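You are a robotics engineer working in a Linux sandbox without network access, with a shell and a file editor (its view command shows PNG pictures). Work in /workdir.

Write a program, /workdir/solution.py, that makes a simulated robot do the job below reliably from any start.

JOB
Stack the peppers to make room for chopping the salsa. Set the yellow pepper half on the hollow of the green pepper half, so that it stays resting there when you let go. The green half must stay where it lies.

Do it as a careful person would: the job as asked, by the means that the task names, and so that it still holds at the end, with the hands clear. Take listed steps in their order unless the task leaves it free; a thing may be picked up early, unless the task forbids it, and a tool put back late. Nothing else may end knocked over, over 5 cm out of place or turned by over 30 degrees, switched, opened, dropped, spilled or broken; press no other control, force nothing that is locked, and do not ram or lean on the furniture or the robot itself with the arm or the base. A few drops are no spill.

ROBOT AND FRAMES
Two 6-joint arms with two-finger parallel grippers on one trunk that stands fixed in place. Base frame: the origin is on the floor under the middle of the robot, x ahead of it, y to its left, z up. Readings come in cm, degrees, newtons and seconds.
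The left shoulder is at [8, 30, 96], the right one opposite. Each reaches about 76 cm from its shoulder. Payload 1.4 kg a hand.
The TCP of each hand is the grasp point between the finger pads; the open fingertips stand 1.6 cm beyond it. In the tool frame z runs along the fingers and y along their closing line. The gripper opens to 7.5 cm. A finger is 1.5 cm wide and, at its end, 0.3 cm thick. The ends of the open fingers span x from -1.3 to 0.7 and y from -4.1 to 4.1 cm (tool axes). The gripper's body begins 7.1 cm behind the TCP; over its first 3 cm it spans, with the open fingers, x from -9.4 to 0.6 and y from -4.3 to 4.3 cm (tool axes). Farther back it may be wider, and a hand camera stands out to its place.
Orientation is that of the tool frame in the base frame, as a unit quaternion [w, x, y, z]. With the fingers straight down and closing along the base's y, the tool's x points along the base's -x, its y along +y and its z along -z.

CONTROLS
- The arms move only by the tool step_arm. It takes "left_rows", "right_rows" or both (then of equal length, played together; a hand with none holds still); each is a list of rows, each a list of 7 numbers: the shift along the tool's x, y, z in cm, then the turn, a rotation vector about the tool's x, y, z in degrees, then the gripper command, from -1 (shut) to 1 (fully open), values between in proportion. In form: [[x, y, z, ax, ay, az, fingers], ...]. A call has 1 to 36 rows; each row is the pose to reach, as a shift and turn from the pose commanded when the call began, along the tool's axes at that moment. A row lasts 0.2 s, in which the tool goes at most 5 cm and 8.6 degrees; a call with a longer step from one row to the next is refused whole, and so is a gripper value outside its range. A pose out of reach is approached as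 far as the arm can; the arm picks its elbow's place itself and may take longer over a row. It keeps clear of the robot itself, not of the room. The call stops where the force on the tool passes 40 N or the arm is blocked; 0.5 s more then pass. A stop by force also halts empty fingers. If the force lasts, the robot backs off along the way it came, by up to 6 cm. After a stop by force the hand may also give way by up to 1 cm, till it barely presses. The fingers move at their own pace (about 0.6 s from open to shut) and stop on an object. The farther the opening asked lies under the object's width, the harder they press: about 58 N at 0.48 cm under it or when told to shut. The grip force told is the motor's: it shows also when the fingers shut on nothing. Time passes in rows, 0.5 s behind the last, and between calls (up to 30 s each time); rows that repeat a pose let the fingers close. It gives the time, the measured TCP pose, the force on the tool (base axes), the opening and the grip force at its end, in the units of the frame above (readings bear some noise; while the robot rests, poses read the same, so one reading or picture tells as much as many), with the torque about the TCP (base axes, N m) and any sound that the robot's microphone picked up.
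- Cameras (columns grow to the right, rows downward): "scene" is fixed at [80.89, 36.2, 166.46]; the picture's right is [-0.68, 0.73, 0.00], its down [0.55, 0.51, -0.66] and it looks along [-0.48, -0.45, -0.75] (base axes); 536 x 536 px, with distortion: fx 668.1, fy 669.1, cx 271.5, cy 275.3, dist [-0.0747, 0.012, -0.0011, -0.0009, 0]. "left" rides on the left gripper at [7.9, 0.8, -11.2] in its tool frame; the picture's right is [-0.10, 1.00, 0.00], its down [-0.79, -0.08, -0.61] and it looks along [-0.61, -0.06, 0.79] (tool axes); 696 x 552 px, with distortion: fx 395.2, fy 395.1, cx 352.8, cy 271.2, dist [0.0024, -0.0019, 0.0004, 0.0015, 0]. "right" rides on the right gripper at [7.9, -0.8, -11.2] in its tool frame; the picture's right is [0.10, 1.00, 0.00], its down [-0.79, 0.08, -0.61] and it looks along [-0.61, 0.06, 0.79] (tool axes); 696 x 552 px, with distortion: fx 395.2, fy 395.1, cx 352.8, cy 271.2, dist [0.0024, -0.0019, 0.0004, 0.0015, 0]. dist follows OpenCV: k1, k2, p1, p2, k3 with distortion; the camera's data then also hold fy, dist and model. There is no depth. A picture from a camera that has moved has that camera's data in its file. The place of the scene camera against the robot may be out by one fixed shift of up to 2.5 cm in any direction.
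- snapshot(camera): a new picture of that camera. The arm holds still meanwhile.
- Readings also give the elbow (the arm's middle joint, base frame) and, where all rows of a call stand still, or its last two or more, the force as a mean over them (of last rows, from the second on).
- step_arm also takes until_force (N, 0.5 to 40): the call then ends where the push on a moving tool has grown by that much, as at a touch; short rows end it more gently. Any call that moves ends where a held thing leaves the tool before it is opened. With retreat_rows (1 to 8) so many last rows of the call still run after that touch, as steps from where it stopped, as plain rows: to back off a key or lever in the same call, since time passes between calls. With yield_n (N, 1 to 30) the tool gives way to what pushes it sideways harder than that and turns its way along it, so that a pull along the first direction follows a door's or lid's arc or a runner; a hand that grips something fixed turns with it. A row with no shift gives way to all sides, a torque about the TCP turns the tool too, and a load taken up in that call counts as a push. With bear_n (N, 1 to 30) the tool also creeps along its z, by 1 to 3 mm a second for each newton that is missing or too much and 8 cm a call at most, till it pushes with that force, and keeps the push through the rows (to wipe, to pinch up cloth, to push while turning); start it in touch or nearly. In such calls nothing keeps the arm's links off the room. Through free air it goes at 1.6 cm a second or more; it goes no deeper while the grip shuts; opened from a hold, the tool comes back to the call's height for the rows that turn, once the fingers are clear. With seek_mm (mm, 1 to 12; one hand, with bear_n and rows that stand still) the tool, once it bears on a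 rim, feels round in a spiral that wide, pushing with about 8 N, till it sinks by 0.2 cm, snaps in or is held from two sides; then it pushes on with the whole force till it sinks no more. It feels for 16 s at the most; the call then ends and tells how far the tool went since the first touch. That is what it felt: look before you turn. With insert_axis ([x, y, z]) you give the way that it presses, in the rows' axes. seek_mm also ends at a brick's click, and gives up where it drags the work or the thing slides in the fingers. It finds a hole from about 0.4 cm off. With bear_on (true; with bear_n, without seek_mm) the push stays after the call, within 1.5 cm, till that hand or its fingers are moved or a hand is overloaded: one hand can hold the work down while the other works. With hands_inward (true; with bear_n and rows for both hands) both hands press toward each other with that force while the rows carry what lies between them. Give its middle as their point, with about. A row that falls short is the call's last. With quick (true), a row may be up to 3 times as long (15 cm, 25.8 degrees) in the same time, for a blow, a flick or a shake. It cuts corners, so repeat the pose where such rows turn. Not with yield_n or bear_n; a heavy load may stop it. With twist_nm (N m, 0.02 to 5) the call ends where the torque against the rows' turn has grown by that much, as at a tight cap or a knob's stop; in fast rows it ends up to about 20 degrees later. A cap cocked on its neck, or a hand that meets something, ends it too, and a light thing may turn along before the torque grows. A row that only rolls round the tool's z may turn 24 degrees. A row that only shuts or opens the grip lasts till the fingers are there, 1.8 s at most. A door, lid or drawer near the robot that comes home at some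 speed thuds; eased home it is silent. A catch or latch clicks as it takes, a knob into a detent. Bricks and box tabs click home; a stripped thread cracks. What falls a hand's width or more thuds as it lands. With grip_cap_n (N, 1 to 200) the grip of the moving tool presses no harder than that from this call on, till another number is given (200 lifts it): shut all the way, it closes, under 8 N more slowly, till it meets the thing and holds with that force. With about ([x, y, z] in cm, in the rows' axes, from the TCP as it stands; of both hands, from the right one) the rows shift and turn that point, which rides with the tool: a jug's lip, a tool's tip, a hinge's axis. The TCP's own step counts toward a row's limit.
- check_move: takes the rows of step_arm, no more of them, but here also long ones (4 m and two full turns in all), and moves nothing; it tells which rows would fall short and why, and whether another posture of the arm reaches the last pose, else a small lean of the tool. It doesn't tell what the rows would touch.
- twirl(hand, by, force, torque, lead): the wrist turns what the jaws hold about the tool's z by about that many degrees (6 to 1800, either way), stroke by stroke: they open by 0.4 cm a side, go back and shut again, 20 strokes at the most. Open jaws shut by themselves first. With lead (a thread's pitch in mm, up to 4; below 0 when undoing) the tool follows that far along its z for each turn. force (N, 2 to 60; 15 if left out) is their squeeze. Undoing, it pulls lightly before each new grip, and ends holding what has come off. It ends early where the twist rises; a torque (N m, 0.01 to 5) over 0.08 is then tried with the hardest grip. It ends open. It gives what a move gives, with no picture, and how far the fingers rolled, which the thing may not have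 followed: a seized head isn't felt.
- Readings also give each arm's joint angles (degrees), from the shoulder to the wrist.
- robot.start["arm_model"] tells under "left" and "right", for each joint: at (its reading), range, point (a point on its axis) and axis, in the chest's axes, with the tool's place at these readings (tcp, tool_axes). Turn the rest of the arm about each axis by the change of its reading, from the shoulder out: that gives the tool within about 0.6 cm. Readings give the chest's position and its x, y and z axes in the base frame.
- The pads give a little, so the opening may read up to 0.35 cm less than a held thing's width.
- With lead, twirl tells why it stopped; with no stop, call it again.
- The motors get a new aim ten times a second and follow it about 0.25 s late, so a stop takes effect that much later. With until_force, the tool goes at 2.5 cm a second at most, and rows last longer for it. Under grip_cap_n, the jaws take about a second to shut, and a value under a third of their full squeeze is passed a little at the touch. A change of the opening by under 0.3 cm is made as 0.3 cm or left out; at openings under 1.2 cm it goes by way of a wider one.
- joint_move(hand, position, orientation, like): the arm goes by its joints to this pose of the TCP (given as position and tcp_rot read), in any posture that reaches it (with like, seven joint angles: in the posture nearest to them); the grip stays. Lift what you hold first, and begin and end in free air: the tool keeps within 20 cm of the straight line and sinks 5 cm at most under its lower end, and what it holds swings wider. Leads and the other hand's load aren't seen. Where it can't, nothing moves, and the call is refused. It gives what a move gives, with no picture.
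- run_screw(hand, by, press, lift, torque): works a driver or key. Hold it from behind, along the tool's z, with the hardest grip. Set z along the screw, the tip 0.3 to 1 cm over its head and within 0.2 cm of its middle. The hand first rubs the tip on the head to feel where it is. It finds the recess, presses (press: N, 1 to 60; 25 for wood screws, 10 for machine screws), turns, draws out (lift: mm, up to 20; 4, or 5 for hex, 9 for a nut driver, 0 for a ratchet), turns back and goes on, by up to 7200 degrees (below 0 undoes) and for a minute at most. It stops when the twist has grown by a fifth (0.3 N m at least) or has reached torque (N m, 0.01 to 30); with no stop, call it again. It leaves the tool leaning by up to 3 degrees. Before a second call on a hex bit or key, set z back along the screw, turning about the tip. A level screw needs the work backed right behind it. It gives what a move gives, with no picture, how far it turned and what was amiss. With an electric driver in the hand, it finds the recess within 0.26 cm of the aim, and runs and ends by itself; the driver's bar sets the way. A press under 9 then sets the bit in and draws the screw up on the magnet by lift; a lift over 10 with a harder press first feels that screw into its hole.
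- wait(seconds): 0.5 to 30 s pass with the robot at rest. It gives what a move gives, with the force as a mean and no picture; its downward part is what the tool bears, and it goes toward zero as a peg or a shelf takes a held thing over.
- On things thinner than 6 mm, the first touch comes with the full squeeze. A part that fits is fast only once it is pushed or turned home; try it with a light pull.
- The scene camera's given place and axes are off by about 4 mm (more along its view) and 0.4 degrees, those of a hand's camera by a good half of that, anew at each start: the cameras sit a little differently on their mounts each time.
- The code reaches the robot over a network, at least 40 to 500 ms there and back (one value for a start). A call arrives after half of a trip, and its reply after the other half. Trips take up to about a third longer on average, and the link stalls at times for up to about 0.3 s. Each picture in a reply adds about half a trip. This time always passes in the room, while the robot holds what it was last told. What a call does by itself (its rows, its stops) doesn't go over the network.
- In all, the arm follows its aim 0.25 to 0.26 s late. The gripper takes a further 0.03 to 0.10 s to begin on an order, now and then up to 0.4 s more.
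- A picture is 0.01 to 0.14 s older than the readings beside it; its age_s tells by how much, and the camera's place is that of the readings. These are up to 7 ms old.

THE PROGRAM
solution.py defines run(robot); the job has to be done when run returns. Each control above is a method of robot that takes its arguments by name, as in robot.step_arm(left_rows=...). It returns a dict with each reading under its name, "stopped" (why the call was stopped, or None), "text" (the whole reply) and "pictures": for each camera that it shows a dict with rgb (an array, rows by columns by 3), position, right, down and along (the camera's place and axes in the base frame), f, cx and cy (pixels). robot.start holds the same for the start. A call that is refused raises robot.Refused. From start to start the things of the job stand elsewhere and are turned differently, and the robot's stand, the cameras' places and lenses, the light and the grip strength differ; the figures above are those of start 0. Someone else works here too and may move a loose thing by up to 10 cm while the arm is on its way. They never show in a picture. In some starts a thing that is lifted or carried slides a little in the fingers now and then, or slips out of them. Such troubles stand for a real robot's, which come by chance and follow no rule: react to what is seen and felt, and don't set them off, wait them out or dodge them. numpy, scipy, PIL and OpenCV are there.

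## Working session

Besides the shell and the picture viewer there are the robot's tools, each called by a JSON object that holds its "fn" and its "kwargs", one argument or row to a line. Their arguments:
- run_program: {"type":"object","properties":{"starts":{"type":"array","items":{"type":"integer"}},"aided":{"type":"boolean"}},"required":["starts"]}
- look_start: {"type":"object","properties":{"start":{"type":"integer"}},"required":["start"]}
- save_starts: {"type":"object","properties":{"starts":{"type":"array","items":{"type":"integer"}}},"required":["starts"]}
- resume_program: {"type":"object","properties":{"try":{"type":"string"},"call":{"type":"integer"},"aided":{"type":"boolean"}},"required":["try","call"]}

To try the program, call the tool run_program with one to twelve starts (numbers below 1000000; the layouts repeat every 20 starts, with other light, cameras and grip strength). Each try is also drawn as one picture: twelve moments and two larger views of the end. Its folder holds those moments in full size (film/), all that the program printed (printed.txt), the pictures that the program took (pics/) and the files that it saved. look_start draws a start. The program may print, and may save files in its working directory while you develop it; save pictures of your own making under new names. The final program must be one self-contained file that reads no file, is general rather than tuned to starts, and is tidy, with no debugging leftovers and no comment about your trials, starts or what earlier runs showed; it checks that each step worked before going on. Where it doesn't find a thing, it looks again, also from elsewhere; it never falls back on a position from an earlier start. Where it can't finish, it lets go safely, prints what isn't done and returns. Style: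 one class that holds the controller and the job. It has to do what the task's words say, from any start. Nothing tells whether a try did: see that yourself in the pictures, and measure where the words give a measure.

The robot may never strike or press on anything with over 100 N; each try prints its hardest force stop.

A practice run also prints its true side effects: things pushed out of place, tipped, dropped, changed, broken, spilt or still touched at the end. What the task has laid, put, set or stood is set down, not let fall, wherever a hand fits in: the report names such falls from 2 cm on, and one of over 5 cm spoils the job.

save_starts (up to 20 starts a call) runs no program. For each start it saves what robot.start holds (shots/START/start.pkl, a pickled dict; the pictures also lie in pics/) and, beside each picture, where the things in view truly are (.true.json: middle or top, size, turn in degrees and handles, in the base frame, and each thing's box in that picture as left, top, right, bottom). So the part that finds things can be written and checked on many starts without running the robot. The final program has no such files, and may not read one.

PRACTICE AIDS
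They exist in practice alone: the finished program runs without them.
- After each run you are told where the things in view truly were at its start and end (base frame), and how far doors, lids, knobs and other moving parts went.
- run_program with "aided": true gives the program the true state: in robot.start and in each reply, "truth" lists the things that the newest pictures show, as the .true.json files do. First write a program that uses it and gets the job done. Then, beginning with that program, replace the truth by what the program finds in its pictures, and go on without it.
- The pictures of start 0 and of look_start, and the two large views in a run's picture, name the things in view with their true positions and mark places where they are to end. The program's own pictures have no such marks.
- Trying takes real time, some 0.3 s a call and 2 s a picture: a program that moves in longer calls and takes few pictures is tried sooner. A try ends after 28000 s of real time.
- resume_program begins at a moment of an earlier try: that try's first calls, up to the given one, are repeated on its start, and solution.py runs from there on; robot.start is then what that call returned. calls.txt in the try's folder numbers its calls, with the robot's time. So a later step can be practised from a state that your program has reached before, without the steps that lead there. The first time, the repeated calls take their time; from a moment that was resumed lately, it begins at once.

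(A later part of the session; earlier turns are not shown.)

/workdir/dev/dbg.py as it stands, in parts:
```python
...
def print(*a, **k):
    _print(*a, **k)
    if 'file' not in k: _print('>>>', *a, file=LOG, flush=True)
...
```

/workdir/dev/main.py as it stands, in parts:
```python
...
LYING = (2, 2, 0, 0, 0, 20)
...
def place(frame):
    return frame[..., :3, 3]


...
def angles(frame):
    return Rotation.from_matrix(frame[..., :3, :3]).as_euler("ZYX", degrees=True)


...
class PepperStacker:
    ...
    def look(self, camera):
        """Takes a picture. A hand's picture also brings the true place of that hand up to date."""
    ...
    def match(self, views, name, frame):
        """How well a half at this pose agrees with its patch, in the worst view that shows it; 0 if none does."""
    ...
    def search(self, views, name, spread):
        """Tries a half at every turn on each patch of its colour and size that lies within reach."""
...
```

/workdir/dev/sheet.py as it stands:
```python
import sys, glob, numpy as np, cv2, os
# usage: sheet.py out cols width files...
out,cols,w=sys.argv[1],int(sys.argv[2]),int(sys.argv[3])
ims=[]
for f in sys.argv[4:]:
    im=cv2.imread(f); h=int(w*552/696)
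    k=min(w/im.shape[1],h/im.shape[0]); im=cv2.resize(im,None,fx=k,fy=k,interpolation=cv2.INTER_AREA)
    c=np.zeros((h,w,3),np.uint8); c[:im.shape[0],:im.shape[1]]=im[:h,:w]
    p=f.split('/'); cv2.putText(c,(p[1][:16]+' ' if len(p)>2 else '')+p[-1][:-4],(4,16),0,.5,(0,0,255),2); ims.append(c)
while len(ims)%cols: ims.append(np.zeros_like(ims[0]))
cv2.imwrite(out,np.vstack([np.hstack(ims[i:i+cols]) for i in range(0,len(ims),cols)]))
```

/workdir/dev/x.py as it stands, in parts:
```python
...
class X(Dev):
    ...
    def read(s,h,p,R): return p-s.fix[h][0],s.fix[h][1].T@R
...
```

```bash
cd /workdir && sed -n 600,900p dev/main.py; cat dev/mk.sh; cat dev/t_search.py
```

```text
        room = np.minimum(room, apart(points, self.hollow()) - 6)
        depth = (balls[:, 3] - np.maximum(room, points[..., 2] - COUNTER - 4.5)).max(-1)
        return np.where(depth < deepest, 12 * np.maximum(depth, 0), np.inf)

    def detour(self, hand, tools):
        """The cost of giving up the hand, or the way it is turned, that is already at the yellow half."""
        if hand != self.hand:
            return 2 * bool(self.hand)
        return norm(rotvec(inv(self.tool(hand)) @ tools), axis=1) / 90

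    def plan(self):
        """The next move: its hand, its kind, the tool in the yellow half's frame, and where the half goes."""
        yellow, (grips, awkward) = self.halves["yellow"], self.grips()
        here, yaw = place(yellow), angles(yellow)[0]
        spots = np.array([[here[0] + x, here[1] + y, COUNTER] for x in range(-18, 10, 3) for y in range(-24, 25, 3)])
        spots = spots[(self.room(spots, False) > 5.5) & (apart(spots, self.hollow()) > 12)]
        spots = spots[np.argsort(apart(spots, here))[:90]]
        rests = pose(np.r_[[here], spots][:, None], yaw + np.arange(0, 360, 20))
        rests[0, 0] = yellow
        cramped = np.maximum(0, 8 - self.room(place(rests[:, 0]), False)) / 2
        tools = rests[:, :, None] @ grips
        near_edge = place(rests)[..., 0].min()
        awkward = awkward + self.crowding(tools, CAMERA, near_edge)
        awkward[0, 0] += self.crowding(tools[0, 0], TIPS, near_edge, np.inf)
        # Costs by hand, spot, turn of the half and grip; the first spot and turn are the present ones.
        hold = np.array([self.strain(hand, tools) + awkward for hand in HANDS])
        goals = pose(self.hollow(), np.arange(0, 360, 10))[:, None] @ grips
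        finish = np.array([self.strain(hand, goals, 3).min(0) for hand in HANDS])
        direct = hold + finish[:, None, None]
        onward = hold + (direct.min((0, 3)) + 4 + cramped[:, None] + apart(place(rests), here) / 15)[:, :, None]
        onward[:, 0] = np.inf
        relay = hold + onward.min((1, 2), keepdims=True)
        prospect = np.minimum(direct, relay)[:, :, 0].min((0, 2))
        hooks = self.hooks()
        pull = (here - place(rests[1:, 0])) / (apart(here, place(rests[1:, 0]))[:, None] + 1e-6)
        headings = (yellow @ hooks)[:, :3, 2] * [1, 1, 0]
        in_line = pull @ (headings / norm(headings, axis=1, keepdims=True)).T
        way_free = self.room(np.array([(here + spots) / 2, (here + 3 * spots) / 4]), False).min(0) > 4.5
        effort = np.where((in_line > 0.8) & way_free[:, None], 10 * (1 - in_line), np.inf)
        effort += ((prospect + cramped)[1:] + 6 + apart(spots, here) / 5)[:, None] + 2 * (norm(headings, axis=1) > 0.7)
        way = rests[1:, :1] + np.linspace(0, 1, 6)[:, None, None, None, None] * (yellow - rests[1:, :1])
        effort += self.crowding(way @ hooks, np.r_[CAMERA, FLANKS], near_edge).max(0)
        options = []
        for n, hand in enumerate(HANDS):
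            stack, shift = (costs[n, 0, 0] + self.detour(hand, tools[0, 0]) for costs in (direct, relay))
            options.append((stack.min(), hand, "stack", grips[stack.argmin()], None))
            rest = rests[np.unravel_index(onward[n, ..., shift.argmin()].argmin(), rests.shape[:2])]
            options.append((shift.min(), hand, "shift", grips[shift.argmin()], rest))
            if len(spots) and here[2] < COUNTER + 1.5:
                draw = effort + self.strain(hand, yellow @ hooks, 0) + self.strain(hand, rests[1:, :1] @ hooks, 0)
                draw += self.detour(hand, yellow @ hooks)
                spot, hook = np.unravel_index(draw.argmin(), draw.shape)
                options.append((draw.min(), hand, "draw", hooks[hook], rests[spot + 1, 0]))
        cost, *move = min(options, key=lambda option: option[0])
        if not np.isfinite(cost):
            raise RuntimeError("the pepper halves are out of reach")
        return move

    # ---- the job ----

    def line_up(self, grip, up, back, within):
        """Brings the tool to a pose by the yellow half, watching that the half stays where it is."""
        before = place(self.halves["yellow"])
        for _ in range(4):
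            self.settle(self.hand, self.raised(self.halves["yellow"] @ grip, up, back), 0.7 * np.array(within))
            found = self.track([self.look(self.hand)], "yellow", STEADY, 0.75)
            if not found or apart(place(self.halves["yellow"]), before) > 0.9:
                raise RuntimeError("the yellow half has moved")
            if self.is_at(self.hand, self.raised(self.halves["yellow"] @ grip, up, back), within):
                return
        raise RuntimeError("the fingers do not line up with the yellow half")

    def approach(self):
        """Chooses the next move and brings its hand over the yellow half."""
        self.find_bare_counter()
        self.hand, _, grip, _ = self.plan()
        for _ in range(4):
            self.go(self.hand, self.raised(self.halves["yellow"] @ grip, 3, 5))
            views = [self.look(self.hand)]
            if not (self.search(views, "yellow", LYING) if self.is_lying() else self.track(views, "yellow", STEADY)):
                raise RuntimeError("the yellow half has moved")
            hand, kind, grip, rest = self.plan()
            change = inv(self.tool(hand)) @ self.raised(self.halves["yellow"] @ grip, 3, 5)
            if hand != self.hand:
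                self.withdraw()
                self.hand = hand
            elif norm(place(change)) < 3 and norm(rotvec(change)) < 20:
                return kind, grip, rest
        raise RuntimeError("no hand gets over the yellow half")

    def draw(self, hook, rest):
        """Slides the yellow half along the counter, with its wall loosely between the fingers."""
        self.set_fingers(self.hand, STRADDLE)
        self.line_up(hook, 0, 3.2, (0.3, 0.5, 0.5))
        self.settle(self.hand, self.raised(self.halves["yellow"] @ hook, 0, 1.6), (0.3, 0.5, 0.4))
        self.line_up(hook, 0, 0, (0.45, 0.6, 0.45))
        self.set_fingers(self.hand, 1.45)
        self.go(self.hand, self.raised(rest @ hook, 0.15), 1.2)
        self.halves["yellow"] = rest

    def pick(self, grip):
        """Takes the yellow half by its ends and lifts it."""
        self.line_up(grip, 3, 0, (0.17, 0.5, 0.7))
        self.line_up(grip, 0, 0, (0.45, 0.6, 0.45))
        self.set_fingers(self.hand, 0)
        if self.is_lying() or self.source is None:
            self.source = place(self.halves["yellow"])
        self.held = inv(self.tool(self.hand)) @ self.halves["yellow"]
        self.watch()
        self.level(CARRY_HEIGHT)

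    def is_holding(self):
        return self.held is not None and 5.3 < self.state[self.hand + "_finger_gap"] < 7.3

    def watch(self):
        """Checks that the hand still holds the yellow half, and sees how it sits in the fingers."""
        view = self.look(self.hand)
        self.halves["yellow"] = self.tool(self.hand) @ self.held
        if not (self.is_holding() and self.track([view], "yellow", HELD, 0.7)):
            raise RuntimeError("the yellow half is not in the fingers")
        self.held = inv(self.tool(self.hand)) @ self.halves["yellow"]
        return view

    def foot(self):
        """The point under the held half's middle on which it would stand."""
        return apply(self.tool(self.hand) @ self.held, 2 * UP) - 2 * UP

    def holding_at(self, foot, yaw=0):
        """The tool, turned by yaw from how it stands, that brings the held half's foot to a point."""
        return pose(foot, yaw) @ pose(-self.foot()) @ self.tool(self.hand)

    def level(self, height):
        """Brings the held half to a height over the counter, also if it slides on the way."""
        for _ in range(3):
            self.settle(self.hand, self.holding_at(np.append(self.foot()[:2], COUNTER + height)), (1, 1, 0.35))
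            view = self.watch()
            if self.foot()[2] > COUNTER + height - 0.6:
                return view
        raise RuntimeError("the yellow half does not come up")

    def find_green(self, view):
        """Looks for the green half past the held one, and then with the scene camera."""
        if not (self.track([view], "green", LYING) or self.locate([self.look("scene")], "green")
                or self.search([view], "green", LYING)):
            raise RuntimeError("the green half is not to be seen")

    def carry(self):
        """Takes the held half to just short of the green one, turned so that the arm can go on and set it there."""
        yaws = np.arange(-180, 180, 10)
        costs = self.strain(self.hand, self.holding_at(self.hollow(), yaws), 3) + abs(yaws) / 200
        if not np.isfinite(costs.min()):
            raise RuntimeError("the green half is out of this hand's reach")
        yaw, back = yaws[costs.argmin()], (self.foot() - self.hollow()) * [1, 1, 0]
        if norm(back) > 10 or abs(yaw) > 10:
            stops = self.hollow() + back * np.minimum(1, np.arange(8, -1, -1) / norm(back))[:, None]
            stops[:, 2] = COUNTER + CARRY_HEIGHT
            tools = self.holding_at(stops, yaw)
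            self.go(self.hand, tools[np.argmax(self.slack(self.hand, self.as_read(self.hand, tools)) > 0.4)], 1.8)

    def stack(self):
        """Brings the held half over the green one's rim and lowers it onto the hollow."""
        for _ in range(7):
            if apart(self.foot(), self.hollow()) > 2:
                self.carry()
                self.level(CARRY_HEIGHT + 0.8)
                self.go(self.hand, self.holding_at(self.hollow() + 2.2 * UP), 1.5)
            else:
                self.settle(self.hand, self.holding_at(self.hollow() + 1.2 * UP), (0.25, 0.25, 0.5))
            self.find_green(self.watch())
            if apart(self.foot(), self.hollow()) < 0.5:
                return self.lower(self.hollow())
        raise RuntimeError("the yellow half does not line up with the green one")

    def shift(self, foot, yaw=0):
        """Sets the held half down on the counter."""
        self.go(self.hand, self.holding_at(foot + CARRY_HEIGHT * UP, yaw), 1.8)
        self.watch()
        self.lower(foot)

    def lower(self, foot):
        self.settle(self.hand, self.holding_at(foot + 0.1 * UP), (0.4, 0.4, 0.3), 1.0)
        self.halves["yellow"] = self.tool(self.hand) @ self.held

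    def let_go(self):
        """Frees the yellow half from the fingers, and backs the hand off."""
        hand, self.held = self.hand, None
        if self.opening[hand] in (0, OPEN):
            self.set_fingers(hand, OPEN)
            self.travel(hand, self.raised(self.sent[hand], 2.5, 0.5), 1.2)
            self.travel(hand, self.raised(self.sent[hand], 1.5, 4.5), 2)
        else:
            self.set_fingers(hand, STRADDLE)
            self.travel(hand, self.raised(self.sent[hand], 1.5, 6), 1.5)
        self.hand = None
        return self.look(hand)

    def move(self):
        """Makes the next move, and returns the hand's view of its outcome."""
        kind, grip, rest = self.approach()
        if kind == "draw":
            self.draw(grip, rest)
        elif kind == "shift":
            self.pick(grip)
            self.shift(place(rest), angles(rest)[0] - angles(self.halves["yellow"])[0])
        else:
            self.pick(grip)
            self.stack()
        return self.let_go()

    def recover(self):
        """Sets down what is still held where it came from, and gets the hand free."""
        with contextlib.suppress(RuntimeError, self.robot.Refused):
            if self.is_holding():
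                self.shift(self.source)
        with contextlib.suppress(RuntimeError, self.robot.Refused):
            if self.hand:
                self.let_go()
        self.hand = self.held = None
        self.halves.pop("yellow", None)

    def run(self):
        views = []
        for count in range(MOVES + 1):
            try:
                self.survey(views)
                if self.is_stacked():
                    print("The yellow half rests on the hollow of the green half.")
                    return
                if count < MOVES:
                    views = [self.move()]
            except (RuntimeError, self.robot.Refused) as problem:
                print(f"A step failed: {problem}.")
                views = []
                self.recover()
        print("Not done: the yellow half is not seen to rest on the green half.")


def run(robot):
    PepperStacker(robot).run()
#!/bin/sh
# dev/mk.sh 1|0 : build the instrumented solution; dev/mk.sh final : the plain one
cd /workdir
if [ "$1" = final ]; then cp dev/main.py solution.py; else (cat dev/main.py; echo "VERBOSE=$1"; cat dev/dbg.py) > solution.py; fi
import pickle,sys,glob,time
from multiprocessing import Pool
src=open('dev/main.py').read()
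for a in sys.argv[1:]:
    if '=>' in a: o,n=a.split('=>'); assert o in src,o; src=src.replace(o,n)
exec(src); cv2.setNumThreads(1)
np.set_printoptions(precision=2,suppress=True)
class R:
    start=pickle.load(open('shots/0/start.pkl','rb'))
def one(f):
    J=PepperStacker(R()); res=[]
    for v in pickle.load(open(f,'rb')):
        t=v['truth'].get('yellow'); v['shade']=np.log(v['rgb'].mean(2,dtype=np.float32)+10)
        if v['cam']=='scene': S=J.segment(v); ts=t
        if not t or t['centre'][2]>91.7 or (v['gap'] and 5<v['gap']<7.2): continue
        if v['cam']!='scene' and (v['tool'][2,3]<97 or norm(place(v['tool'])-t['centre'])>16): continue
        J.segment(v); c=[]
        fit=J.fit
        def spy(*a): r=fit(*a); c.append(r); return r
        J.fit=spy; ok=J.search([v,S] if 'joint' in sys.argv and v is not S and ts['centre']==t['centre'] else [v],'yellow',LYING); del J.fit
        sc=np.array([J.match([v],'yellow',x) for x in c]); sc2=sc+[0.15*J.rib(v,x) for x in c]; dy=np.array([(angles(x)[0]-t['yaw']+90)%180-90 for x in c])
        F=J.halves.get('yellow',np.eye(4))
        res.append((f[8:-4],v['n'],v['cam'],ok,(angles(F)[0]-t['yaw']+180)%360-180,sc.max(initial=0),sc2[abs(dy)<15].max(initial=0)-sc2[abs(dy)>25].max(initial=0)))
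    return res
with Pool(4) as p: res=sum(p.map(one,sorted(glob.glob('dev/set/*.pkl'))),[])
for sc in (True,False):
    r=[x for x in res if (x[2]=='scene')==sc]; e=np.array([(x[4]+90)%180-90 for x in r])
    print('scene' if sc else 'hand',len(r),'rms',np.sqrt((e**2).mean()).round(1),'min score',min(x[5] for x in r).round(2),'margins',np.sort([x[6] for x in r])[:8].round(3).tolist())
    for x,ee in zip(r,e):
        if abs(x[4])>(12 if sc else 4) or not x[3]: print('   ',*x[:4],round(x[4]),round(x[5],2),round(x[6],3))
```

```bash
cd /workdir && ls runs/026_start30003 | head -80; cat runs/026_start30003/log.txt | head -120; cat dev/dbg.py
```

```text
calls.txt
film
film.png
log.pkl
log.txt
pics
printed.txt
solution.py
v005.jpg
v008.jpg
v011.jpg
v014.jpg
v022.jpg
v025.jpg
v031.jpg
v036.jpg
v041.jpg
v049.jpg
v052.jpg
v056.jpg
v058.jpg
v060.jpg
v063.jpg
v066.jpg
v068.jpg
v077.jpg
[1|2.1]   mv l 6 tool [39.83 30.43 95.96] lag [ 0.    0.07 -0.71] gap 7.51 0.0 F [-0.9, 0.5, -2.2] 
[2|6.2]   mv l 16 tool [ 19.91  53.6  101.55] lag [-0.08 -0.4  -0.44] gap 7.51 0.0 F [-0.4, 0.1, -1.8] 
[3|8.3]   mv r 6 tool [ 39.88 -30.21  95.89] lag [ 0.06 -0.03 -0.66] gap 7.51 0.1 F [-0.2, -0.2, -2.0] 
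[4|12.4]   mv r 16 tool [ 19.86 -53.8  101.68] lag [-0.13  0.2  -0.31] gap 7.51 0.0 F [0.6, 1.8, -1.3] 
[5|12.4] search green True ['s'] mid [ 54.74 -12.05  91.8 ] yaw -74 tilt 0 iou [0.94]
[5|12.4] search yellow True ['s'] mid [67.54  5.98 91.5 ] yaw 113 tilt 0 iou [0.91]
[5|12.4] PLAN left draw ypr [ 77.94   0.   -40.  ] slack 2.1 (array([52.54,  5.98, 90.  ]), 113)
[7|22.3]   mv l 29 tool [60.84  6.95 99.97] lag [-0.12  0.22  0.39] gap 7.51 0.1 F [-5.5, 2.8, -1.8] 
[8|22.3]   look left 999 fix [ 0.47 -0.85 -0.92] [ 3.04  1.01 -3.12] mount [  7.88   0.61 -11.17]
[8|22.3] search yellow True ['l'] mid [67.63  6.18 91.5 ] yaw -58 tilt 0 iou [0.92]
[8|22.3] PLAN left draw ypr [ 83.23   0.   -40.  ] slack 2.0 (array([55.63,  6.18, 90.  ]), -58)
[9|26.4]   mv l 4 tool [61.36  6.07 99.07] lag [-0.07  0.19  0.41] gap 3.02 0.0 F [-5.5, 1.9, -1.7] 
[10|28.4]   mv l 6 tool [62.24  6.61 94.74] lag [-0.04  0.17  0.26] gap 3.02 0.1 F [-1.1, -0.1, 0.0] 
[11|28.4]   look left 999 fix [ 0.45 -0.91 -0.95] [ 3.11  1.43 -3.11] mount [  7.88   0.61 -11.17]
[11|28.4] track yellow True ['l'] mid [67.58  6.24 91.5 ] yaw -59 tilt 0 iou [0.93]
[12|30.8]   mv l 2 tool [63.06  6.54 93.79] lag [-0.15  0.11  0.37] gap 3.02 0.0 F [-9.4, 2.7, -1.0] 
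[13|32.3]   mv l 3 tool [64.06  6.17 92.44] lag [-0.29 -0.19  0.36] gap 3.02 0.1 F [-1.0, -1.2, 0.4] 
[14|32.3]   look left 999 fix [ 0.35 -1.21 -0.93] [ 3.18  1.42 -3.21] mount [  7.88   0.61 -11.17]
[14|32.3] track yellow True ['l'] mid [67.69  6.22 91.5 ] yaw -59 tilt 0 iou [0.93]
[15|35.2]   mv l 4 tool [64.05  5.92 92.56] lag [-0.2  -0.14  0.46] gap 1.43 0.6 F [-5.1, 2.0, -1.4] 
[16|39.5]   mv l 17 tool [52.51  6.4  92.26] lag [ 0.26  0.02 -0.34] gap 1.43 0.1 F [4.7, -1.4, -0.4] 
[17|41.5]   mv l 4 tool [52.66  6.43 92.41] lag [ 0.41  0.05 -0.19] gap 3.05 0.0 F [2.4, 0.6, -0.5] 
[18|44.0]   mv l 8 tool [48.59  6.87 98.24] lag [ 0.31  0.   -0.34] gap 3.05 0.1 F [5.8, -1.8, -0.4] 
[19|44.0]   look left 999 fix [ 0.48 -0.9  -1.  ] [ 3.45  1.   -2.98] mount [  7.88   0.61 -11.17]
[21|52.1]   mv l 25 tool [ 20.49  52.65 100.97] lag [ 0.02 -0.45 -0.02] gap 7.48 0.0 F [-0.8, -2.6, -1.3] 
[22|52.1] track green True ['l', 's'] mid [ 54.78 -12.19  91.8 ] yaw -81 tilt 0 iou [0.   0.92]
[22|52.1] track yellow True ['l', 's'] mid [55.87  6.34 91.35] yaw -73 tilt 6 iou [0.94 0.9 ]
[22|52.1] PLAN right stack ypr [ 14.57 -45.     0.  ] slack 1.1 
[24|62.2]   mv r 31 tool [52.29  5.18 99.44] lag [ 0.14 -0.22  0.54] gap 7.51 0.1 F [-7.8, -9.5, -4.4] 
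[25|62.2]   look right 999 fix [ 0.82 -1.3  -0.37] [-2.84 -0.67 -0.82] mount [  8.11  -0.85 -11.22]
[25|62.2] search yellow True ['r'] mid [55.83  6.22 91.5 ] yaw -109 tilt 0 iou [0.92]
[25|62.2] PLAN left stack ypr [-10.6  -44.45 -11.24] slack 5.5 
[26|65.4]   mv r 1 tool [ 53.1    3.88 100.12] lag [ 0.13 -0.22  0.49] gap 7.51 0.1 F [-6.6, -7.7, -3.5] 
[28|73.4]   mv r 31 tool [ 20.86 -55.14 101.44] lag [ 0.05  0.16 -0.18] gap 7.51 0.1 F [-0.2, 3.5, -2.6] 
[30|80.5]   mv l 26 tool [52.09  8.31 99.14] lag [-0.18  0.38  0.08] gap 7.48 0.0 F [-4.4, 2.0, -1.6] 
[31|80.5]   look left 999 fix [ 0.78 -0.63 -0.75] [ 3.5   0.47 -2.55] mount [  7.88   0.61 -11.17]
[31|80.5] search yellow True ['l'] mid [56.04  6.32 91.5 ] yaw -75 tilt 0 iou [0.94]
[31|80.5] PLAN right stack ypr [ 15.38 -45.     0.  ] slack 1.2 
[33|89.1]   mv l 26 tool [ 20.74  53.24 101.19] lag [-0.03 -0.13 -0.05] gap 7.48 0.1 F [-0.8, -4.3, -2.4] 
[35|97.3]   mv r 32 tool [52.38  5.05 99.37] lag [ 0.12 -0.23  0.47] gap 7.51 0.0 F [-5.7, -5.2, -3.2] 
[36|97.3]   look right 999 fix [ 0.85 -1.31 -0.48] [-2.82 -0.66 -0.71] mount [  8.11  -0.85 -11.22]
[36|97.3] search yellow True ['r'] mid [55.79  6.17 91.5 ] yaw -116 tilt 0 iou [0.93]
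[36|97.3] PLAN left stack ypr [-17.95 -44.45 -11.24] slack 5.4 
[38|107.6]   mv r 32 tool [ 20.82 -55.28 101.46] lag [-0.02  0.03 -0.05] gap 7.51 0.1 F [-0.5, 3.1, -2.4] 
[40|114.7]   mv l 26 tool [52.34  8.66 99.08] lag [-0.14  0.33  0.01] gap 7.48 0.0 F [-8.0, 3.3, -3.3] 
[41|114.7]   look left 999 fix [ 0.78 -0.68 -0.7 ] [ 3.2   0.23 -2.4 ] mount [  7.88   0.61 -11.17]
[41|114.7] search yellow True ['l'] mid [56.04  6.32 91.5 ] yaw -75 tilt 0 iou [0.95]
[41|114.7] PLAN right stack ypr [ 14.84 -45.     0.  ] slack 1.2 
[43|123.5]   mv l 26 tool [ 20.92  53.16 101.21] lag [ 0.15 -0.16 -0.08] gap 7.48 0.0 F [2.1, -0.6, 0.5] 
>>> A step failed: no hand gets over the yellow half.
[44|125.2]   mv r 4 tool [ 20.81 -55.36 101.51] lag [-0.03 -0.05  0.  ] gap 7.51 0.0 F [0.0, 2.8, -1.9] 
[45|127.0]   mv r 4 tool [ 20.72 -55.15 104.34] lag [-0.03  0.01 -0.14] gap 7.51 0.1 F [0.0, 2.6, -3.7] 
[46|128.8]   mv r 5 tool [ 20.09 -53.84 110.15] lag [ 0.11 -0.01 -0.06] gap 7.51 0.0 F [-1.2, 3.3, -5.3] 
[47|128.8]   look right 0 fix [ 0.85 -1.31 -0.48] [-2.82 -0.66 -0.71] mount [  8.11  -0.85 -11.22]
[48|131.6]   mv r 5 tool [ 20.93 -55.37 101.39] lag [ 0.09 -0.06 -0.12] gap 7.51 0.0 F [1.7, -3.0, 2.4] 
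[49|131.6] track green True ['s'] mid [ 54.79 -12.22  91.8 ] yaw -82 tilt 0 iou [0.92]
[49|131.6] search yellow True ['s'] mid [55.91  6.46 91.5 ] yaw -81 tilt 0 iou [0.92]
[49|131.6] PLAN right stack ypr [  9.33 -45.     0.  ] slack 0.8 
[51|141.6]   mv r 32 tool [52.18  5.6  99.41] lag [ 0.14 -0.22  0.51] gap 7.51 0.1 F [-1.9, -1.5, -0.8] 
[52|141.6]   look right 999 fix [ 0.82 -1.29 -0.47] [-2.98 -0.72 -0.61] mount [  8.11  -0.85 -11.22]
[52|141.6] search yellow True ['r'] mid [55.62  6.22 91.5 ] yaw 110 tilt 0 iou [0.93]
[52|141.6] PLAN right stack ypr [ 20.32 -45.     0.  ] slack 1.6 
[53|145.8]   mv r 7 tool [54.85  6.3  95.25] lag [-0.27 -0.01  0.4 ] gap 7.51 0.1 F [-12.5, -11.2, -3.9] 
[54|146.9]   mv r 1 tool [55.44  6.15 94.4 ] lag [-0.09  0.06 -0.56] gap 7.51 0.0 F [4.6, 5.0, 0.8] 
[55|148.3]   mv r 2 tool [55.22  6.16 95.01] lag [-0.13  0.14 -0.91] gap 7.51 0.0 F [11.9, 9.4, 3.2] 
[56|148.3]   look right 999 fix [ 0.71 -1.23 -0.63] [-2.93 -0.4  -0.63] mount [  8.11  -0.85 -11.22]
[56|148.3] track yellow True ['r'] mid [55.67  6.31 91.5 ] yaw 111 tilt 0 iou [0.91]
[57|151.1]   mv r 4 tool [55.29  6.12 92.54] lag [-0.15  0.08 -0.73] gap 7.51 0.0 F [10.3, 11.0, 0.9] 
[58|151.1]   look right 999 fix [ 0.64 -1.15 -0.65] [-2.92 -0.47 -0.28] mount [  8.11  -0.85 -11.22]
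[58|151.1] track yellow True ['r'] mid [55.47  5.99 91.5 ] yaw 111 tilt 0 iou [0.92]
[59|154.6]   mv r 4 tool [55.12  6.06 92.32] lag [-0.25 -0.06 -0.93] gap 6.37 10.2 F [2.3, 3.4, 0.5] 
[60|154.6]   look right 999 fix [ 0.65 -1.12 -0.6 ] [-2.87 -0.55 -0.42] mount [  8.11  -0.85 -11.22]
[60|154.6] track yellow True ['r'] mid [55.43  6.08 91.37] yaw 112 tilt 3 iou [0.93]
[61|158.1]   mv r 7 tool [55.22  6.08 97.94] lag [-0.16 -0.07  0.01] gap 6.37 10.7 F [-11.8, -8.8, -4.9] 
[62|159.6]   mv r 2 tool [55.06  6.12 96.95] lag [-0.23 -0.04 -0.04] gap 6.37 10.3 F [-11.4, -9.6, -4.2] 
[63|159.6]   look right 999 fix [ 0.73 -1.16 -0.51] [-2.81 -0.6  -0.56] mount [  8.11  -0.85 -11.22]
[63|159.6] track yellow True ['r'] mid [55.46  5.94 96.21] yaw 112 tilt 8 iou [0.95]
[64|163.5]   mv r 10 tool [54.51 -4.17 95.66] lag [-0.42  0.02 -1.18] gap 6.37 10.3 F [5.6, 3.4, 0.7] 
[65|165.0]   mv r 3 tool [54.64 -4.11 97.49] lag [-0.29  0.08 -1.33] gap 6.37 10.5 F [-5.5, -2.8, -3.2] 
[66|165.0]   look right 999 fix [ 0.64 -1.03 -0.46] [-2.77 -0.33 -0.44] mount [  8.11  -0.85 -11.22]
[66|165.0] track yellow True ['r'] mid [54.83 -4.1  96.69] yaw 112 tilt 10 iou [0.95]
[67|168.8]   mv r 9 tool [ 54.55 -12.18  96.58] lag [-0.24  0.03 -1.08] gap 6.37 10.2 F [6.1, 3.0, 0.8] 
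[68|168.8]   look right 999 fix [ 0.62 -0.99 -0.41] [-2.71  0.03 -0.45] mount [  8.11  -0.85 -11.22]
[68|168.8] track yellow True ['r'] mid [ 54.74 -12.22  95.64] yaw 112 tilt 10 iou [0.93]
[68|168.8] track green True ['r'] mid [ 54.79 -12.07  91.8 ] yaw -75 tilt 0 iou [0.9]
[69|171.2]   mv r 2 tool [ 54.87 -11.99  96.54] lag [-0.23  0.08 -0.16] gap 6.37 10.8 F [-2.1, -0.1, 0.8] 
[70|172.5]   mv r 2 tool [ 54.9  -12.01  96.28] lag [-0.2   0.12  0.42] gap 6.37 10.7 F [-0.7, -0.1, 1.3] 
[71|173.6]   mv r 1 tool [ 54.79 -12.06  95.52] lag [-0.27  0.1   0.24] gap 6.37 10.0 F [-1.3, 0.1, 2.4] 
[72|175.6]   mv r 4 tool [ 54.81 -12.06  95.52] lag [-0.25  0.1   0.24] gap 7.48 0.1 F [-4.6, -2.4, -1.0] 
[73|177.3]   mv r 4 tool [ 54.73 -12.14  97.52] lag [-0.03  0.16 -0.64] gap 7.48 0.0 F [-2.4, 0.3, -3.0] 
[74|179.2]   mv r 5 tool [ 52.25 -13.37 102.16] lag [ 0.21  0.15 -0.87] gap 7.48 0.1 F [-0.2, 0.6, -2.7] 
[75|179.2]   look right 999 fix [ 0.62 -0.92 -0.4 ] [-2.57 -0.07 -0.46] mount [  8.11  -0.85 -11.22]
[76|185.8]   mv r 24 tool [ 20.71 -54.86 101.49] lag [ 0.1   0.06 -0.1 ] gap 7.48 0.0 F [0.1, 2.8, -2.7] 
[77|185.8] track green True ['r', 's'] mid [ 54.87 -12.04  91.8 ] yaw -72 tilt 0 iou [0.94 0.96]
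[77|185.8] track yellow True ['r', 's'] mid [ 55.2  -12.01  94.25] yaw 101 tilt 7 iou [0.88 0.91]
>>> The yellow half rests on the hollow of the green half.

import pickle, time as _time
np.set_printoptions(precision=2, suppress=True, linewidth=200)
LOG = open('log.txt', 'w')
_print = print
def print(*a, **k):
    _print(*a, **k)
    if 'file' not in k: _print('>>>', *a, file=LOG, flush=True)
class Spy:
    def __init__(s, robot): s.r = robot; s.start = robot.start; s.Refused = robot.Refused; s.truth = {}; s.log = []; s.n = 0
    def __getattr__(s, name):
        def call(**k):
            rep = getattr(s.r, name)(**k); s.n += 1; s.log.append((name, k, rep))
            if 'pictures' in rep and rep['pictures']: s.truth = {t['name'].split()[0]: t for t in rep.get('truth', []) if 'pepper half' in t['name']}
            return rep
        return call
class Dbg(PepperStacker):
    pic = 0
    def P(s, *a): print(f"[{s.robot.n}|{s.state['time_s']}]", *a, file=LOG, flush=True)
    def play(s, hand, path, **o):
        try: super().play(hand, path, **o)
        finally:
            r = s.reading(hand)
            if VERBOSE: s.P('  mv', hand[0], len(path), 'tool', place(s.tool(hand)), 'lag', place(r) - place(s.sent[hand]), 'gap', s.state[hand + '_finger_gap'], s.state[hand + '_gripper_force'], 'F', s.state[hand + '_ft_force'], [v for k, v in s.state.items() if 'sound' in k or 'heard' in k] or '')
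    def look(s, c):
        v = super().look(c); v['cam'] = c
        if c in HANDS:
            a, b = s.sighted[c]
            if VERBOSE or v.get('landmarks', 0) < 80: s.P('  look', c, v.get('landmarks'), 'fix', place(b) - place(a), rotvec(b @ inv(a)), 'mount', place(s.mount[c]))
        return v
    def register(s, view, centre):
        ok = super().register(view, centre); view['landmarks'] = 999 * ok; return ok
    def show(s, tag, views, name, ok):
        f = s.halves.get(name); t = s.robot.truth.get(name)
        if f is None: s.P(tag, name, 'none'); return
        s.P(tag, name, ok, [v['cam'][0] for v in views], 'mid', apply(f, (1.5 if name == 'yellow' else 1.8) * UP), 'yaw', round(angles(f)[0]), 'tilt', round(tilt(f)), 'iou', np.array([s.match([v], name, f) for v in views]), *(['| TRUE', t['centre'], t.get('yaw'), t.get('tilt')] if t else []))
        for v in views:
            im = v.setdefault('draw', v['rgb'].copy())
            cv2.drawContours(im, cv2.findContours(np.uint8(v['hidden']), 0, 1)[0], -1, (255, 0, 0))
            uv = s.project(v, apply(f, s.skins[name])); cv2.drawContours(im, cv2.findContours(np.uint8(s.silhouette(v, name, f)), 0, 1)[0], -1, (255, 0, 255))
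            cv2.polylines(im, [np.int32(uv[-1])], True, (0, 255, 255))
            cv2.imwrite(f"v{v.setdefault('n', s.robot.n):03d}.jpg", im[..., ::-1])
    def track(s, views, name, *a):
        ok = super().track(views, name, *a)
        if name in s.halves: s.show('track', views, name, ok)
        return ok
    def search(s, views, name, spread):
        ok = super().search(views, name, spread); s.show('search', views, name, ok); return ok
    def plan(s):
        m = super().plan(); T = s.halves['yellow'] @ m[2]
        s.P('PLAN', m[0], m[1], 'ypr', angles(T @ FINGERS_DOWN), 'slack', round(float(s.slack(m[0], s.as_read(m[0], T))), 1), '' if m[3] is None else (place(m[3]), round(angles(m[3])[0])))
        return m
def run(robot):
    spy = Spy(robot)
    try: Dbg(spy).run()
    except Exception as e: print('CRASH', repr(e), __import__('traceback').format_exc()[-500:] if not isinstance(e, RuntimeError) else '')
    finally: pickle.dump((robot.start, spy.log), open('log.pkl', 'wb'))
```

```bash
cd /workdir && python3 dev/sheet.py dev/s.png 3 600 runs/026_start30003/v022.jpg runs/026_start30003/v025.jpg runs/026_start30003/v031.jpg runs/026_start30003/v036.jpg runs/026_start30003/v052.jpg runs/026_start30003/v056.jpg; ls runs/026_start30003/pics; cat dev/t_mask.py; cat dev/mkset.py; ls dev/set | wc -l
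```

```text
000_left.json
000_left.png
000_right.json
000_right.png
000_scene.json
000_scene.png
007_scene.json
007_scene.png
011_left.json
011_left.png
015_left.json
015_left.png
019_left.json
019_left.png
025_left.json
025_left.png
029_scene.json
029_scene.png
033_right.json
033_right.png
042_left.json
042_left.png
049_right.json
049_right.png
056_left.json
056_left.png
064_right.json
064_right.png
066_scene.json
066_scene.png
070_right.json
070_right.png
075_right.json
075_right.png
077_right.json
077_right.png
079_right.json
079_right.png
083_right.json
083_right.png
087_right.json
087_right.png
089_right.json
089_right.png
097_right.json
097_right.png
100_scene.json
100_scene.png
import pickle,sys
exec(open('dev/main.py').read())
ims=[]
for a in sys.argv[1:]:
    d,n=a.split(':'); st,log=pickle.load(open(f'runs/{d}/log.pkl','rb')); rep=log[int(n)-1][2]
    (c,p),=rep['pictures'].items(); rgb=p['rgb']; m=PepperStacker.colour_masks(rgb); im=rgb.copy()
    for k,col in (('yellow',(255,0,255)),('green',(0,255,255))): cv2.drawContours(im,cv2.findContours(np.uint8(m[k]),0,1)[0],-1,col)
    ys,xs=np.nonzero(m['yellow']); lab=ndimage.label(m["yellow"]&(np.indices(rgb.shape[:2])[0]>(170 if c=="scene" else 2)))[0]; b=np.bincount(lab.ravel())[1:].argmax()+1; cy,cx=ndimage.center_of_mass(lab==b)
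    w=170 if c!='scene' else 60
    im=cv2.getRectSubPix(im,(2*w,int(1.5*w)),(cx,cy)); im=cv2.resize(im,(510,382),interpolation=cv2.INTER_LINEAR); cv2.putText(im,a,(3,14),0,.5,(255,0,0),1); ims.append(im)
while len(ims)%3: ims.append(ims[0]*0)
cv2.imwrite('dev/s.png',np.vstack([np.hstack(ims[i:i+3]) for i in range(0,len(ims),3)])[...,::-1])
"""replays logs -> registered views with truth"""
import pickle,sys,os
exec(open('dev/main.py').read())
class R:
    def __init__(s,st): s.start=st
    def snapshot(s,camera): return s.rep
os.makedirs('dev/set',exist_ok=True)
for d in sys.argv[1:]:
    st,log=pickle.load(open(d+'/log.pkl','rb')); r=R(st); J=PepperStacker(r); out=[]
    for n,(name,k,rep) in enumerate(log,1):
        if name!='snapshot': J.state.update(rep); continue
        r.rep=rep; c=k['camera']; v=J.look(c)
        if c=='scene' and J.map is None: J.map=v
        t={t['name'].split()[0]:t for t in rep.get('truth',[]) if 'pepper half' in t['name']}
        out.append(dict(n=n,cam=c,truth=t,gap=J.state.get(c+'_finger_gap'),tool=J.tool(c) if c!='scene' else None,**{k:v[k] for k in('rgb','pose','lens','dist','hidden')}))
    pickle.dump(out,open('dev/set/'+os.path.basename(d)+'.pkl','wb'))
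52
```

View /workdir/dev/s.png

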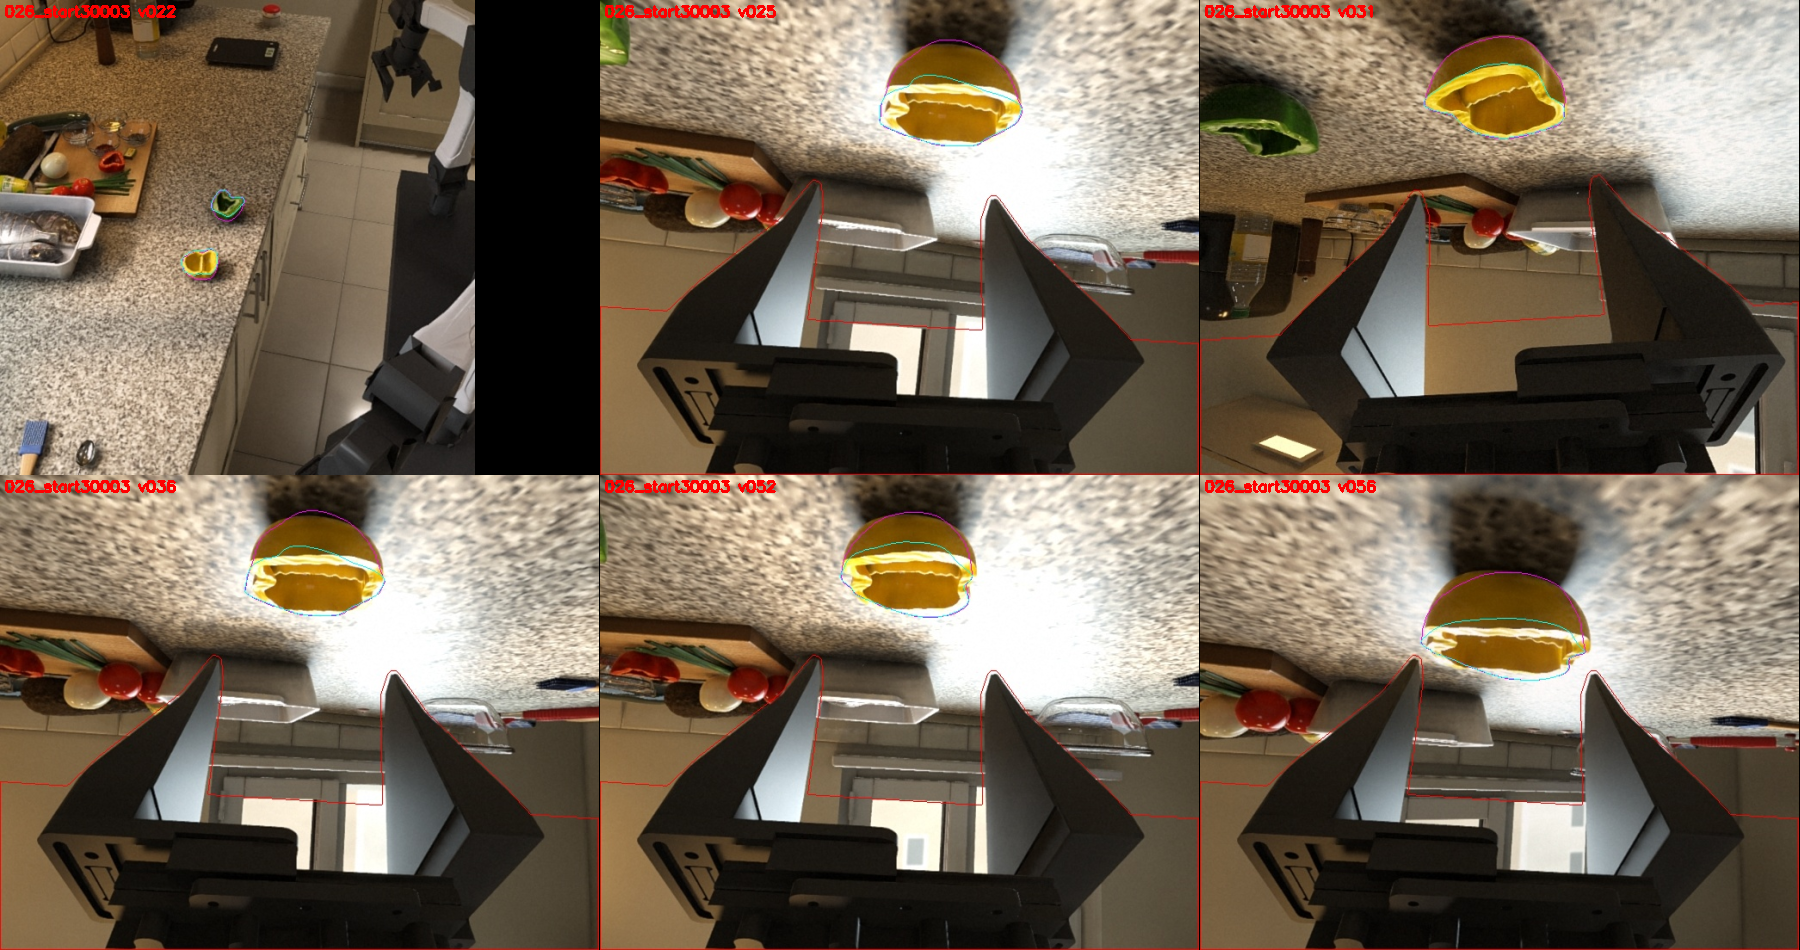

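```bash
cd /workdir && cat > dev/t_app.py <<'E'
"""replays a log: single and joint searches at the given calls"""
import pickle,sys,time
exec(open('dev/main.py').read())
class R:
    def __init__(s,st): s.start=st
    def snapshot(s,camera): return s.rep
for a in sys.argv[1:]:
    d,ns=a.split(':'); ns=list(map(int,ns.split(',')))
    st,log=pickle.load(open('runs/'+d+'/log.pkl','rb')); r=R(st); J=PepperStacker(r)
    for n,(name,k,rep) in enumerate(log,1):
        if n>max(ns): break
        if name!='snapshot': J.state.update(rep); continue
        r.rep=rep; c=k['camera']; v=J.look(c)
        if c=='scene': J.map=v
        if n in ns:
            for vs in ([v],[v,J.map]):
                t=time.time(); ok=J.search(vs,'yellow',LYING); F=J.halves['yellow']
                print(d,n,len(vs),ok,place(F).round(2),angles(F)[0].round(),[round(J.match([x],'yellow',F),2) for x in vs],round(time.time()-t,1))
E
python3 dev/t_app.py 026_start30003:8,25,31,36,41,52; grep -n "search yellow" runs/022_start123/log.txt; time python3 dev/t_search.py; time python3 dev/t_search.py joint
```

```text
026_start30003 8 1 True [67.63  6.18 90.  ] -58.0 [np.float64(0.92)] 0.3
026_start30003 8 2 True [67.64  6.19 90.  ] -57.0 [np.float64(0.92), np.float64(0.9)] 0.5
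026_start30003 25 1 True [55.83  6.22 90.  ] -109.0 [np.float64(0.92)] 0.3
026_start30003 25 2 True [55.95  6.32 90.  ] -84.0 [np.float64(0.92), np.float64(0.92)] 0.4
026_start30003 31 1 True [56.04  6.32 90.  ] -75.0 [np.float64(0.94)] 0.3
026_start30003 31 2 True [56.03  6.37 90.  ] -77.0 [np.float64(0.93), np.float64(0.94)] 0.5
026_start30003 36 1 True [55.79  6.17 90.  ] -116.0 [np.float64(0.93)] 0.3
026_start30003 36 2 True [55.93  6.34 90.  ] -79.0 [np.float64(0.93), np.float64(0.92)] 0.5
026_start30003 41 1 True [56.04  6.32 90.  ] -75.0 [np.float64(0.95)] 0.3
026_start30003 41 2 True [56.03  6.34 90.  ] -77.0 [np.float64(0.95), np.float64(0.93)] 0.5
026_start30003 52 1 True [55.62  6.22 90.  ] 110.0 [np.float64(0.93)] 0.3
026_start30003 52 2 True [55.95  6.34 90.  ] -78.0 [np.float64(0.93), np.float64(0.93)] 0.5
6:[5|11.4] search yellow True ['s'] mid [67.01  6.51 91.5 ] yaw -64 tilt 0 iou [0.94]
10:[8|20.7] search yellow True ['l'] mid [66.99  6.59 91.5 ] yaw -60 tilt 0 iou [0.92]
33:[26|57.0] search yellow True ['r'] mid [52.37  6.72 91.5 ] yaw -76 tilt 0 iou [0.93]
59:[46|91.0] search yellow True ['r'] mid [52.05  7.95 91.5 ] yaw -64 tilt 0 iou [0.93]
scene 102 rms 5.8 min score 0.87 margins [0.002, 0.014, 0.023, 0.023, 0.024, 0.025, 0.027, 0.027]
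    020_start20 3 scene True -19 0.87 0.03
    020_start38 5 scene True 167 0.94 0.05
    021_start38 5 scene True 167 0.94 0.05
    024_start124 3 scene True 13 0.94 0.027
    024_start124 31 scene True 14 0.94 0.023
    024_start124 42 scene True 14 0.93 0.023
    024_start124 66 scene True -15 0.93 0.002
    024_start124 81 scene True 14 0.93 0.025
    024_start124 111 scene True -14 0.93 0.014
    025_start124 3 scene True 13 0.94 0.027
hand 150 rms 11.1 min score 0.0 margins [-0.19, -0.039, -0.039, -0.035, -0.035, -0.033, -0.033, -0.03]
    019_start18 31 left True -5 0.96 0.082
    020_start23 8 left True -4 0.94 0.051
    020_start25 5 left True -179 0.92 0.048
    020_start30 6 right True -6 0.93 0.027
    021_start23 22 left True -7 0.93 0.039
    021_start38 20 right True -4 0.97 0.067
    024_start124 34 left True 143 0.96 -0.035
    024_start124 45 left True 144 0.95 -0.03
    024_start124 56 left True 143 0.96 -0.039
    024_start124 69 left True 142 0.95 -0.033
    024_start124 84 left True 144 0.95 -0.003
    024_start124 99 left True 165 0.95 0.025
    024_start124 114 left True 142 0.96 -0.035
    024_start124 129 left True 143 0.95 -0.033
    024_start124 144 left True 142 0.95 -0.039
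    024_start126 25 left True -108 0.98 -0.19
    024_start127 6 right True -5 0.97 0.09
    024_start127 13 left True -4 0.97 0.077
    024_start129 5 left True 177 0.94 0.161
    025_start142 33 left False 37 0.0 0.0
    025_start145 5 left True -6 0.92 0.05
    025_start145 46 left True 11 0.95 0.058
    025_start147 19 right True -5 0.97 0.094
    025_start148 6 right True -5 0.95 0.081
scene 102 rms 5.8 min score 0.87 margins [0.002, 0.014, 0.023, 0.023, 0.024, 0.025, 0.027, 0.027]
    020_start20 3 scene True -19 0.87 0.03
    020_start38 5 scene True 167 0.94 0.05
    021_start38 5 scene True 167 0.94 0.05
    024_start124 3 scene True 13 0.94 0.027
    024_start124 31 scene True 14 0.94 0.023
    024_start124 42 scene True 14 0.93 0.023
    024_start124 66 scene True -15 0.93 0.002
    024_start124 81 scene True 14 0.93 0.025
    024_start124 111 scene True -14 0.93 0.014
    025_start124 3 scene True 13 0.94 0.027
hand 150 rms 12.1 min score 0.0 margins [-0.19, -0.059, -0.045, -0.044, -0.043, -0.039, -0.017, 0.0]
    019_start14 6 left True -6 0.97 0.092
    019_start18 31 left True -5 0.96 0.082
    020_start20 9 right True -4 0.96 0.075
    020_start32 57 left True -11 0.95 0.036
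    020_start35 6 left True -4 0.95 0.085
    021_start23 22 left True -7 0.93 0.039
    021_start38 20 right True -4 0.97 0.067
    024_start124 34 left True 139 0.96 -0.044
    024_start124 45 left True 142 0.95 -0.017
    024_start124 56 left True 139 0.96 -0.045
    024_start124 69 left True 138 0.95 0.0
    024_start124 84 left True -115 0.95 0.005
    024_start124 99 left True 162 0.95 0.012
    024_start124 129 left True 138 0.95 -0.039
    024_start124 144 left True 142 0.95 -0.043
    024_start126 25 left True -108 0.98 -0.19
    024_start127 6 right True -5 0.97 0.097
    024_start127 13 left True -7 0.97 0.081
    025_start133 34 right True -4 0.96 0.108
    025_start142 33 left False 37 0.0 0.0
    025_start145 5 left True 5 0.92 0.051
    025_start145 46 left True 11 0.95 0.058
    025_start147 6 right True -4 0.96 0.115
    025_start147 19 right True -5 0.97 0.094
    025_start147 25 right True -5 0.97 0.107
    025_start147 50 right True -6 0.97 0.117
    025_start155 6 left True -9 0.97 0.086
    025_start155 37 left True 4 0.94 0.068
real	1m14.024s
user	2m21.257s
sys	0m2.920s

real	1m20.515s
user	2m36.330s
sys	0m2.435s
```

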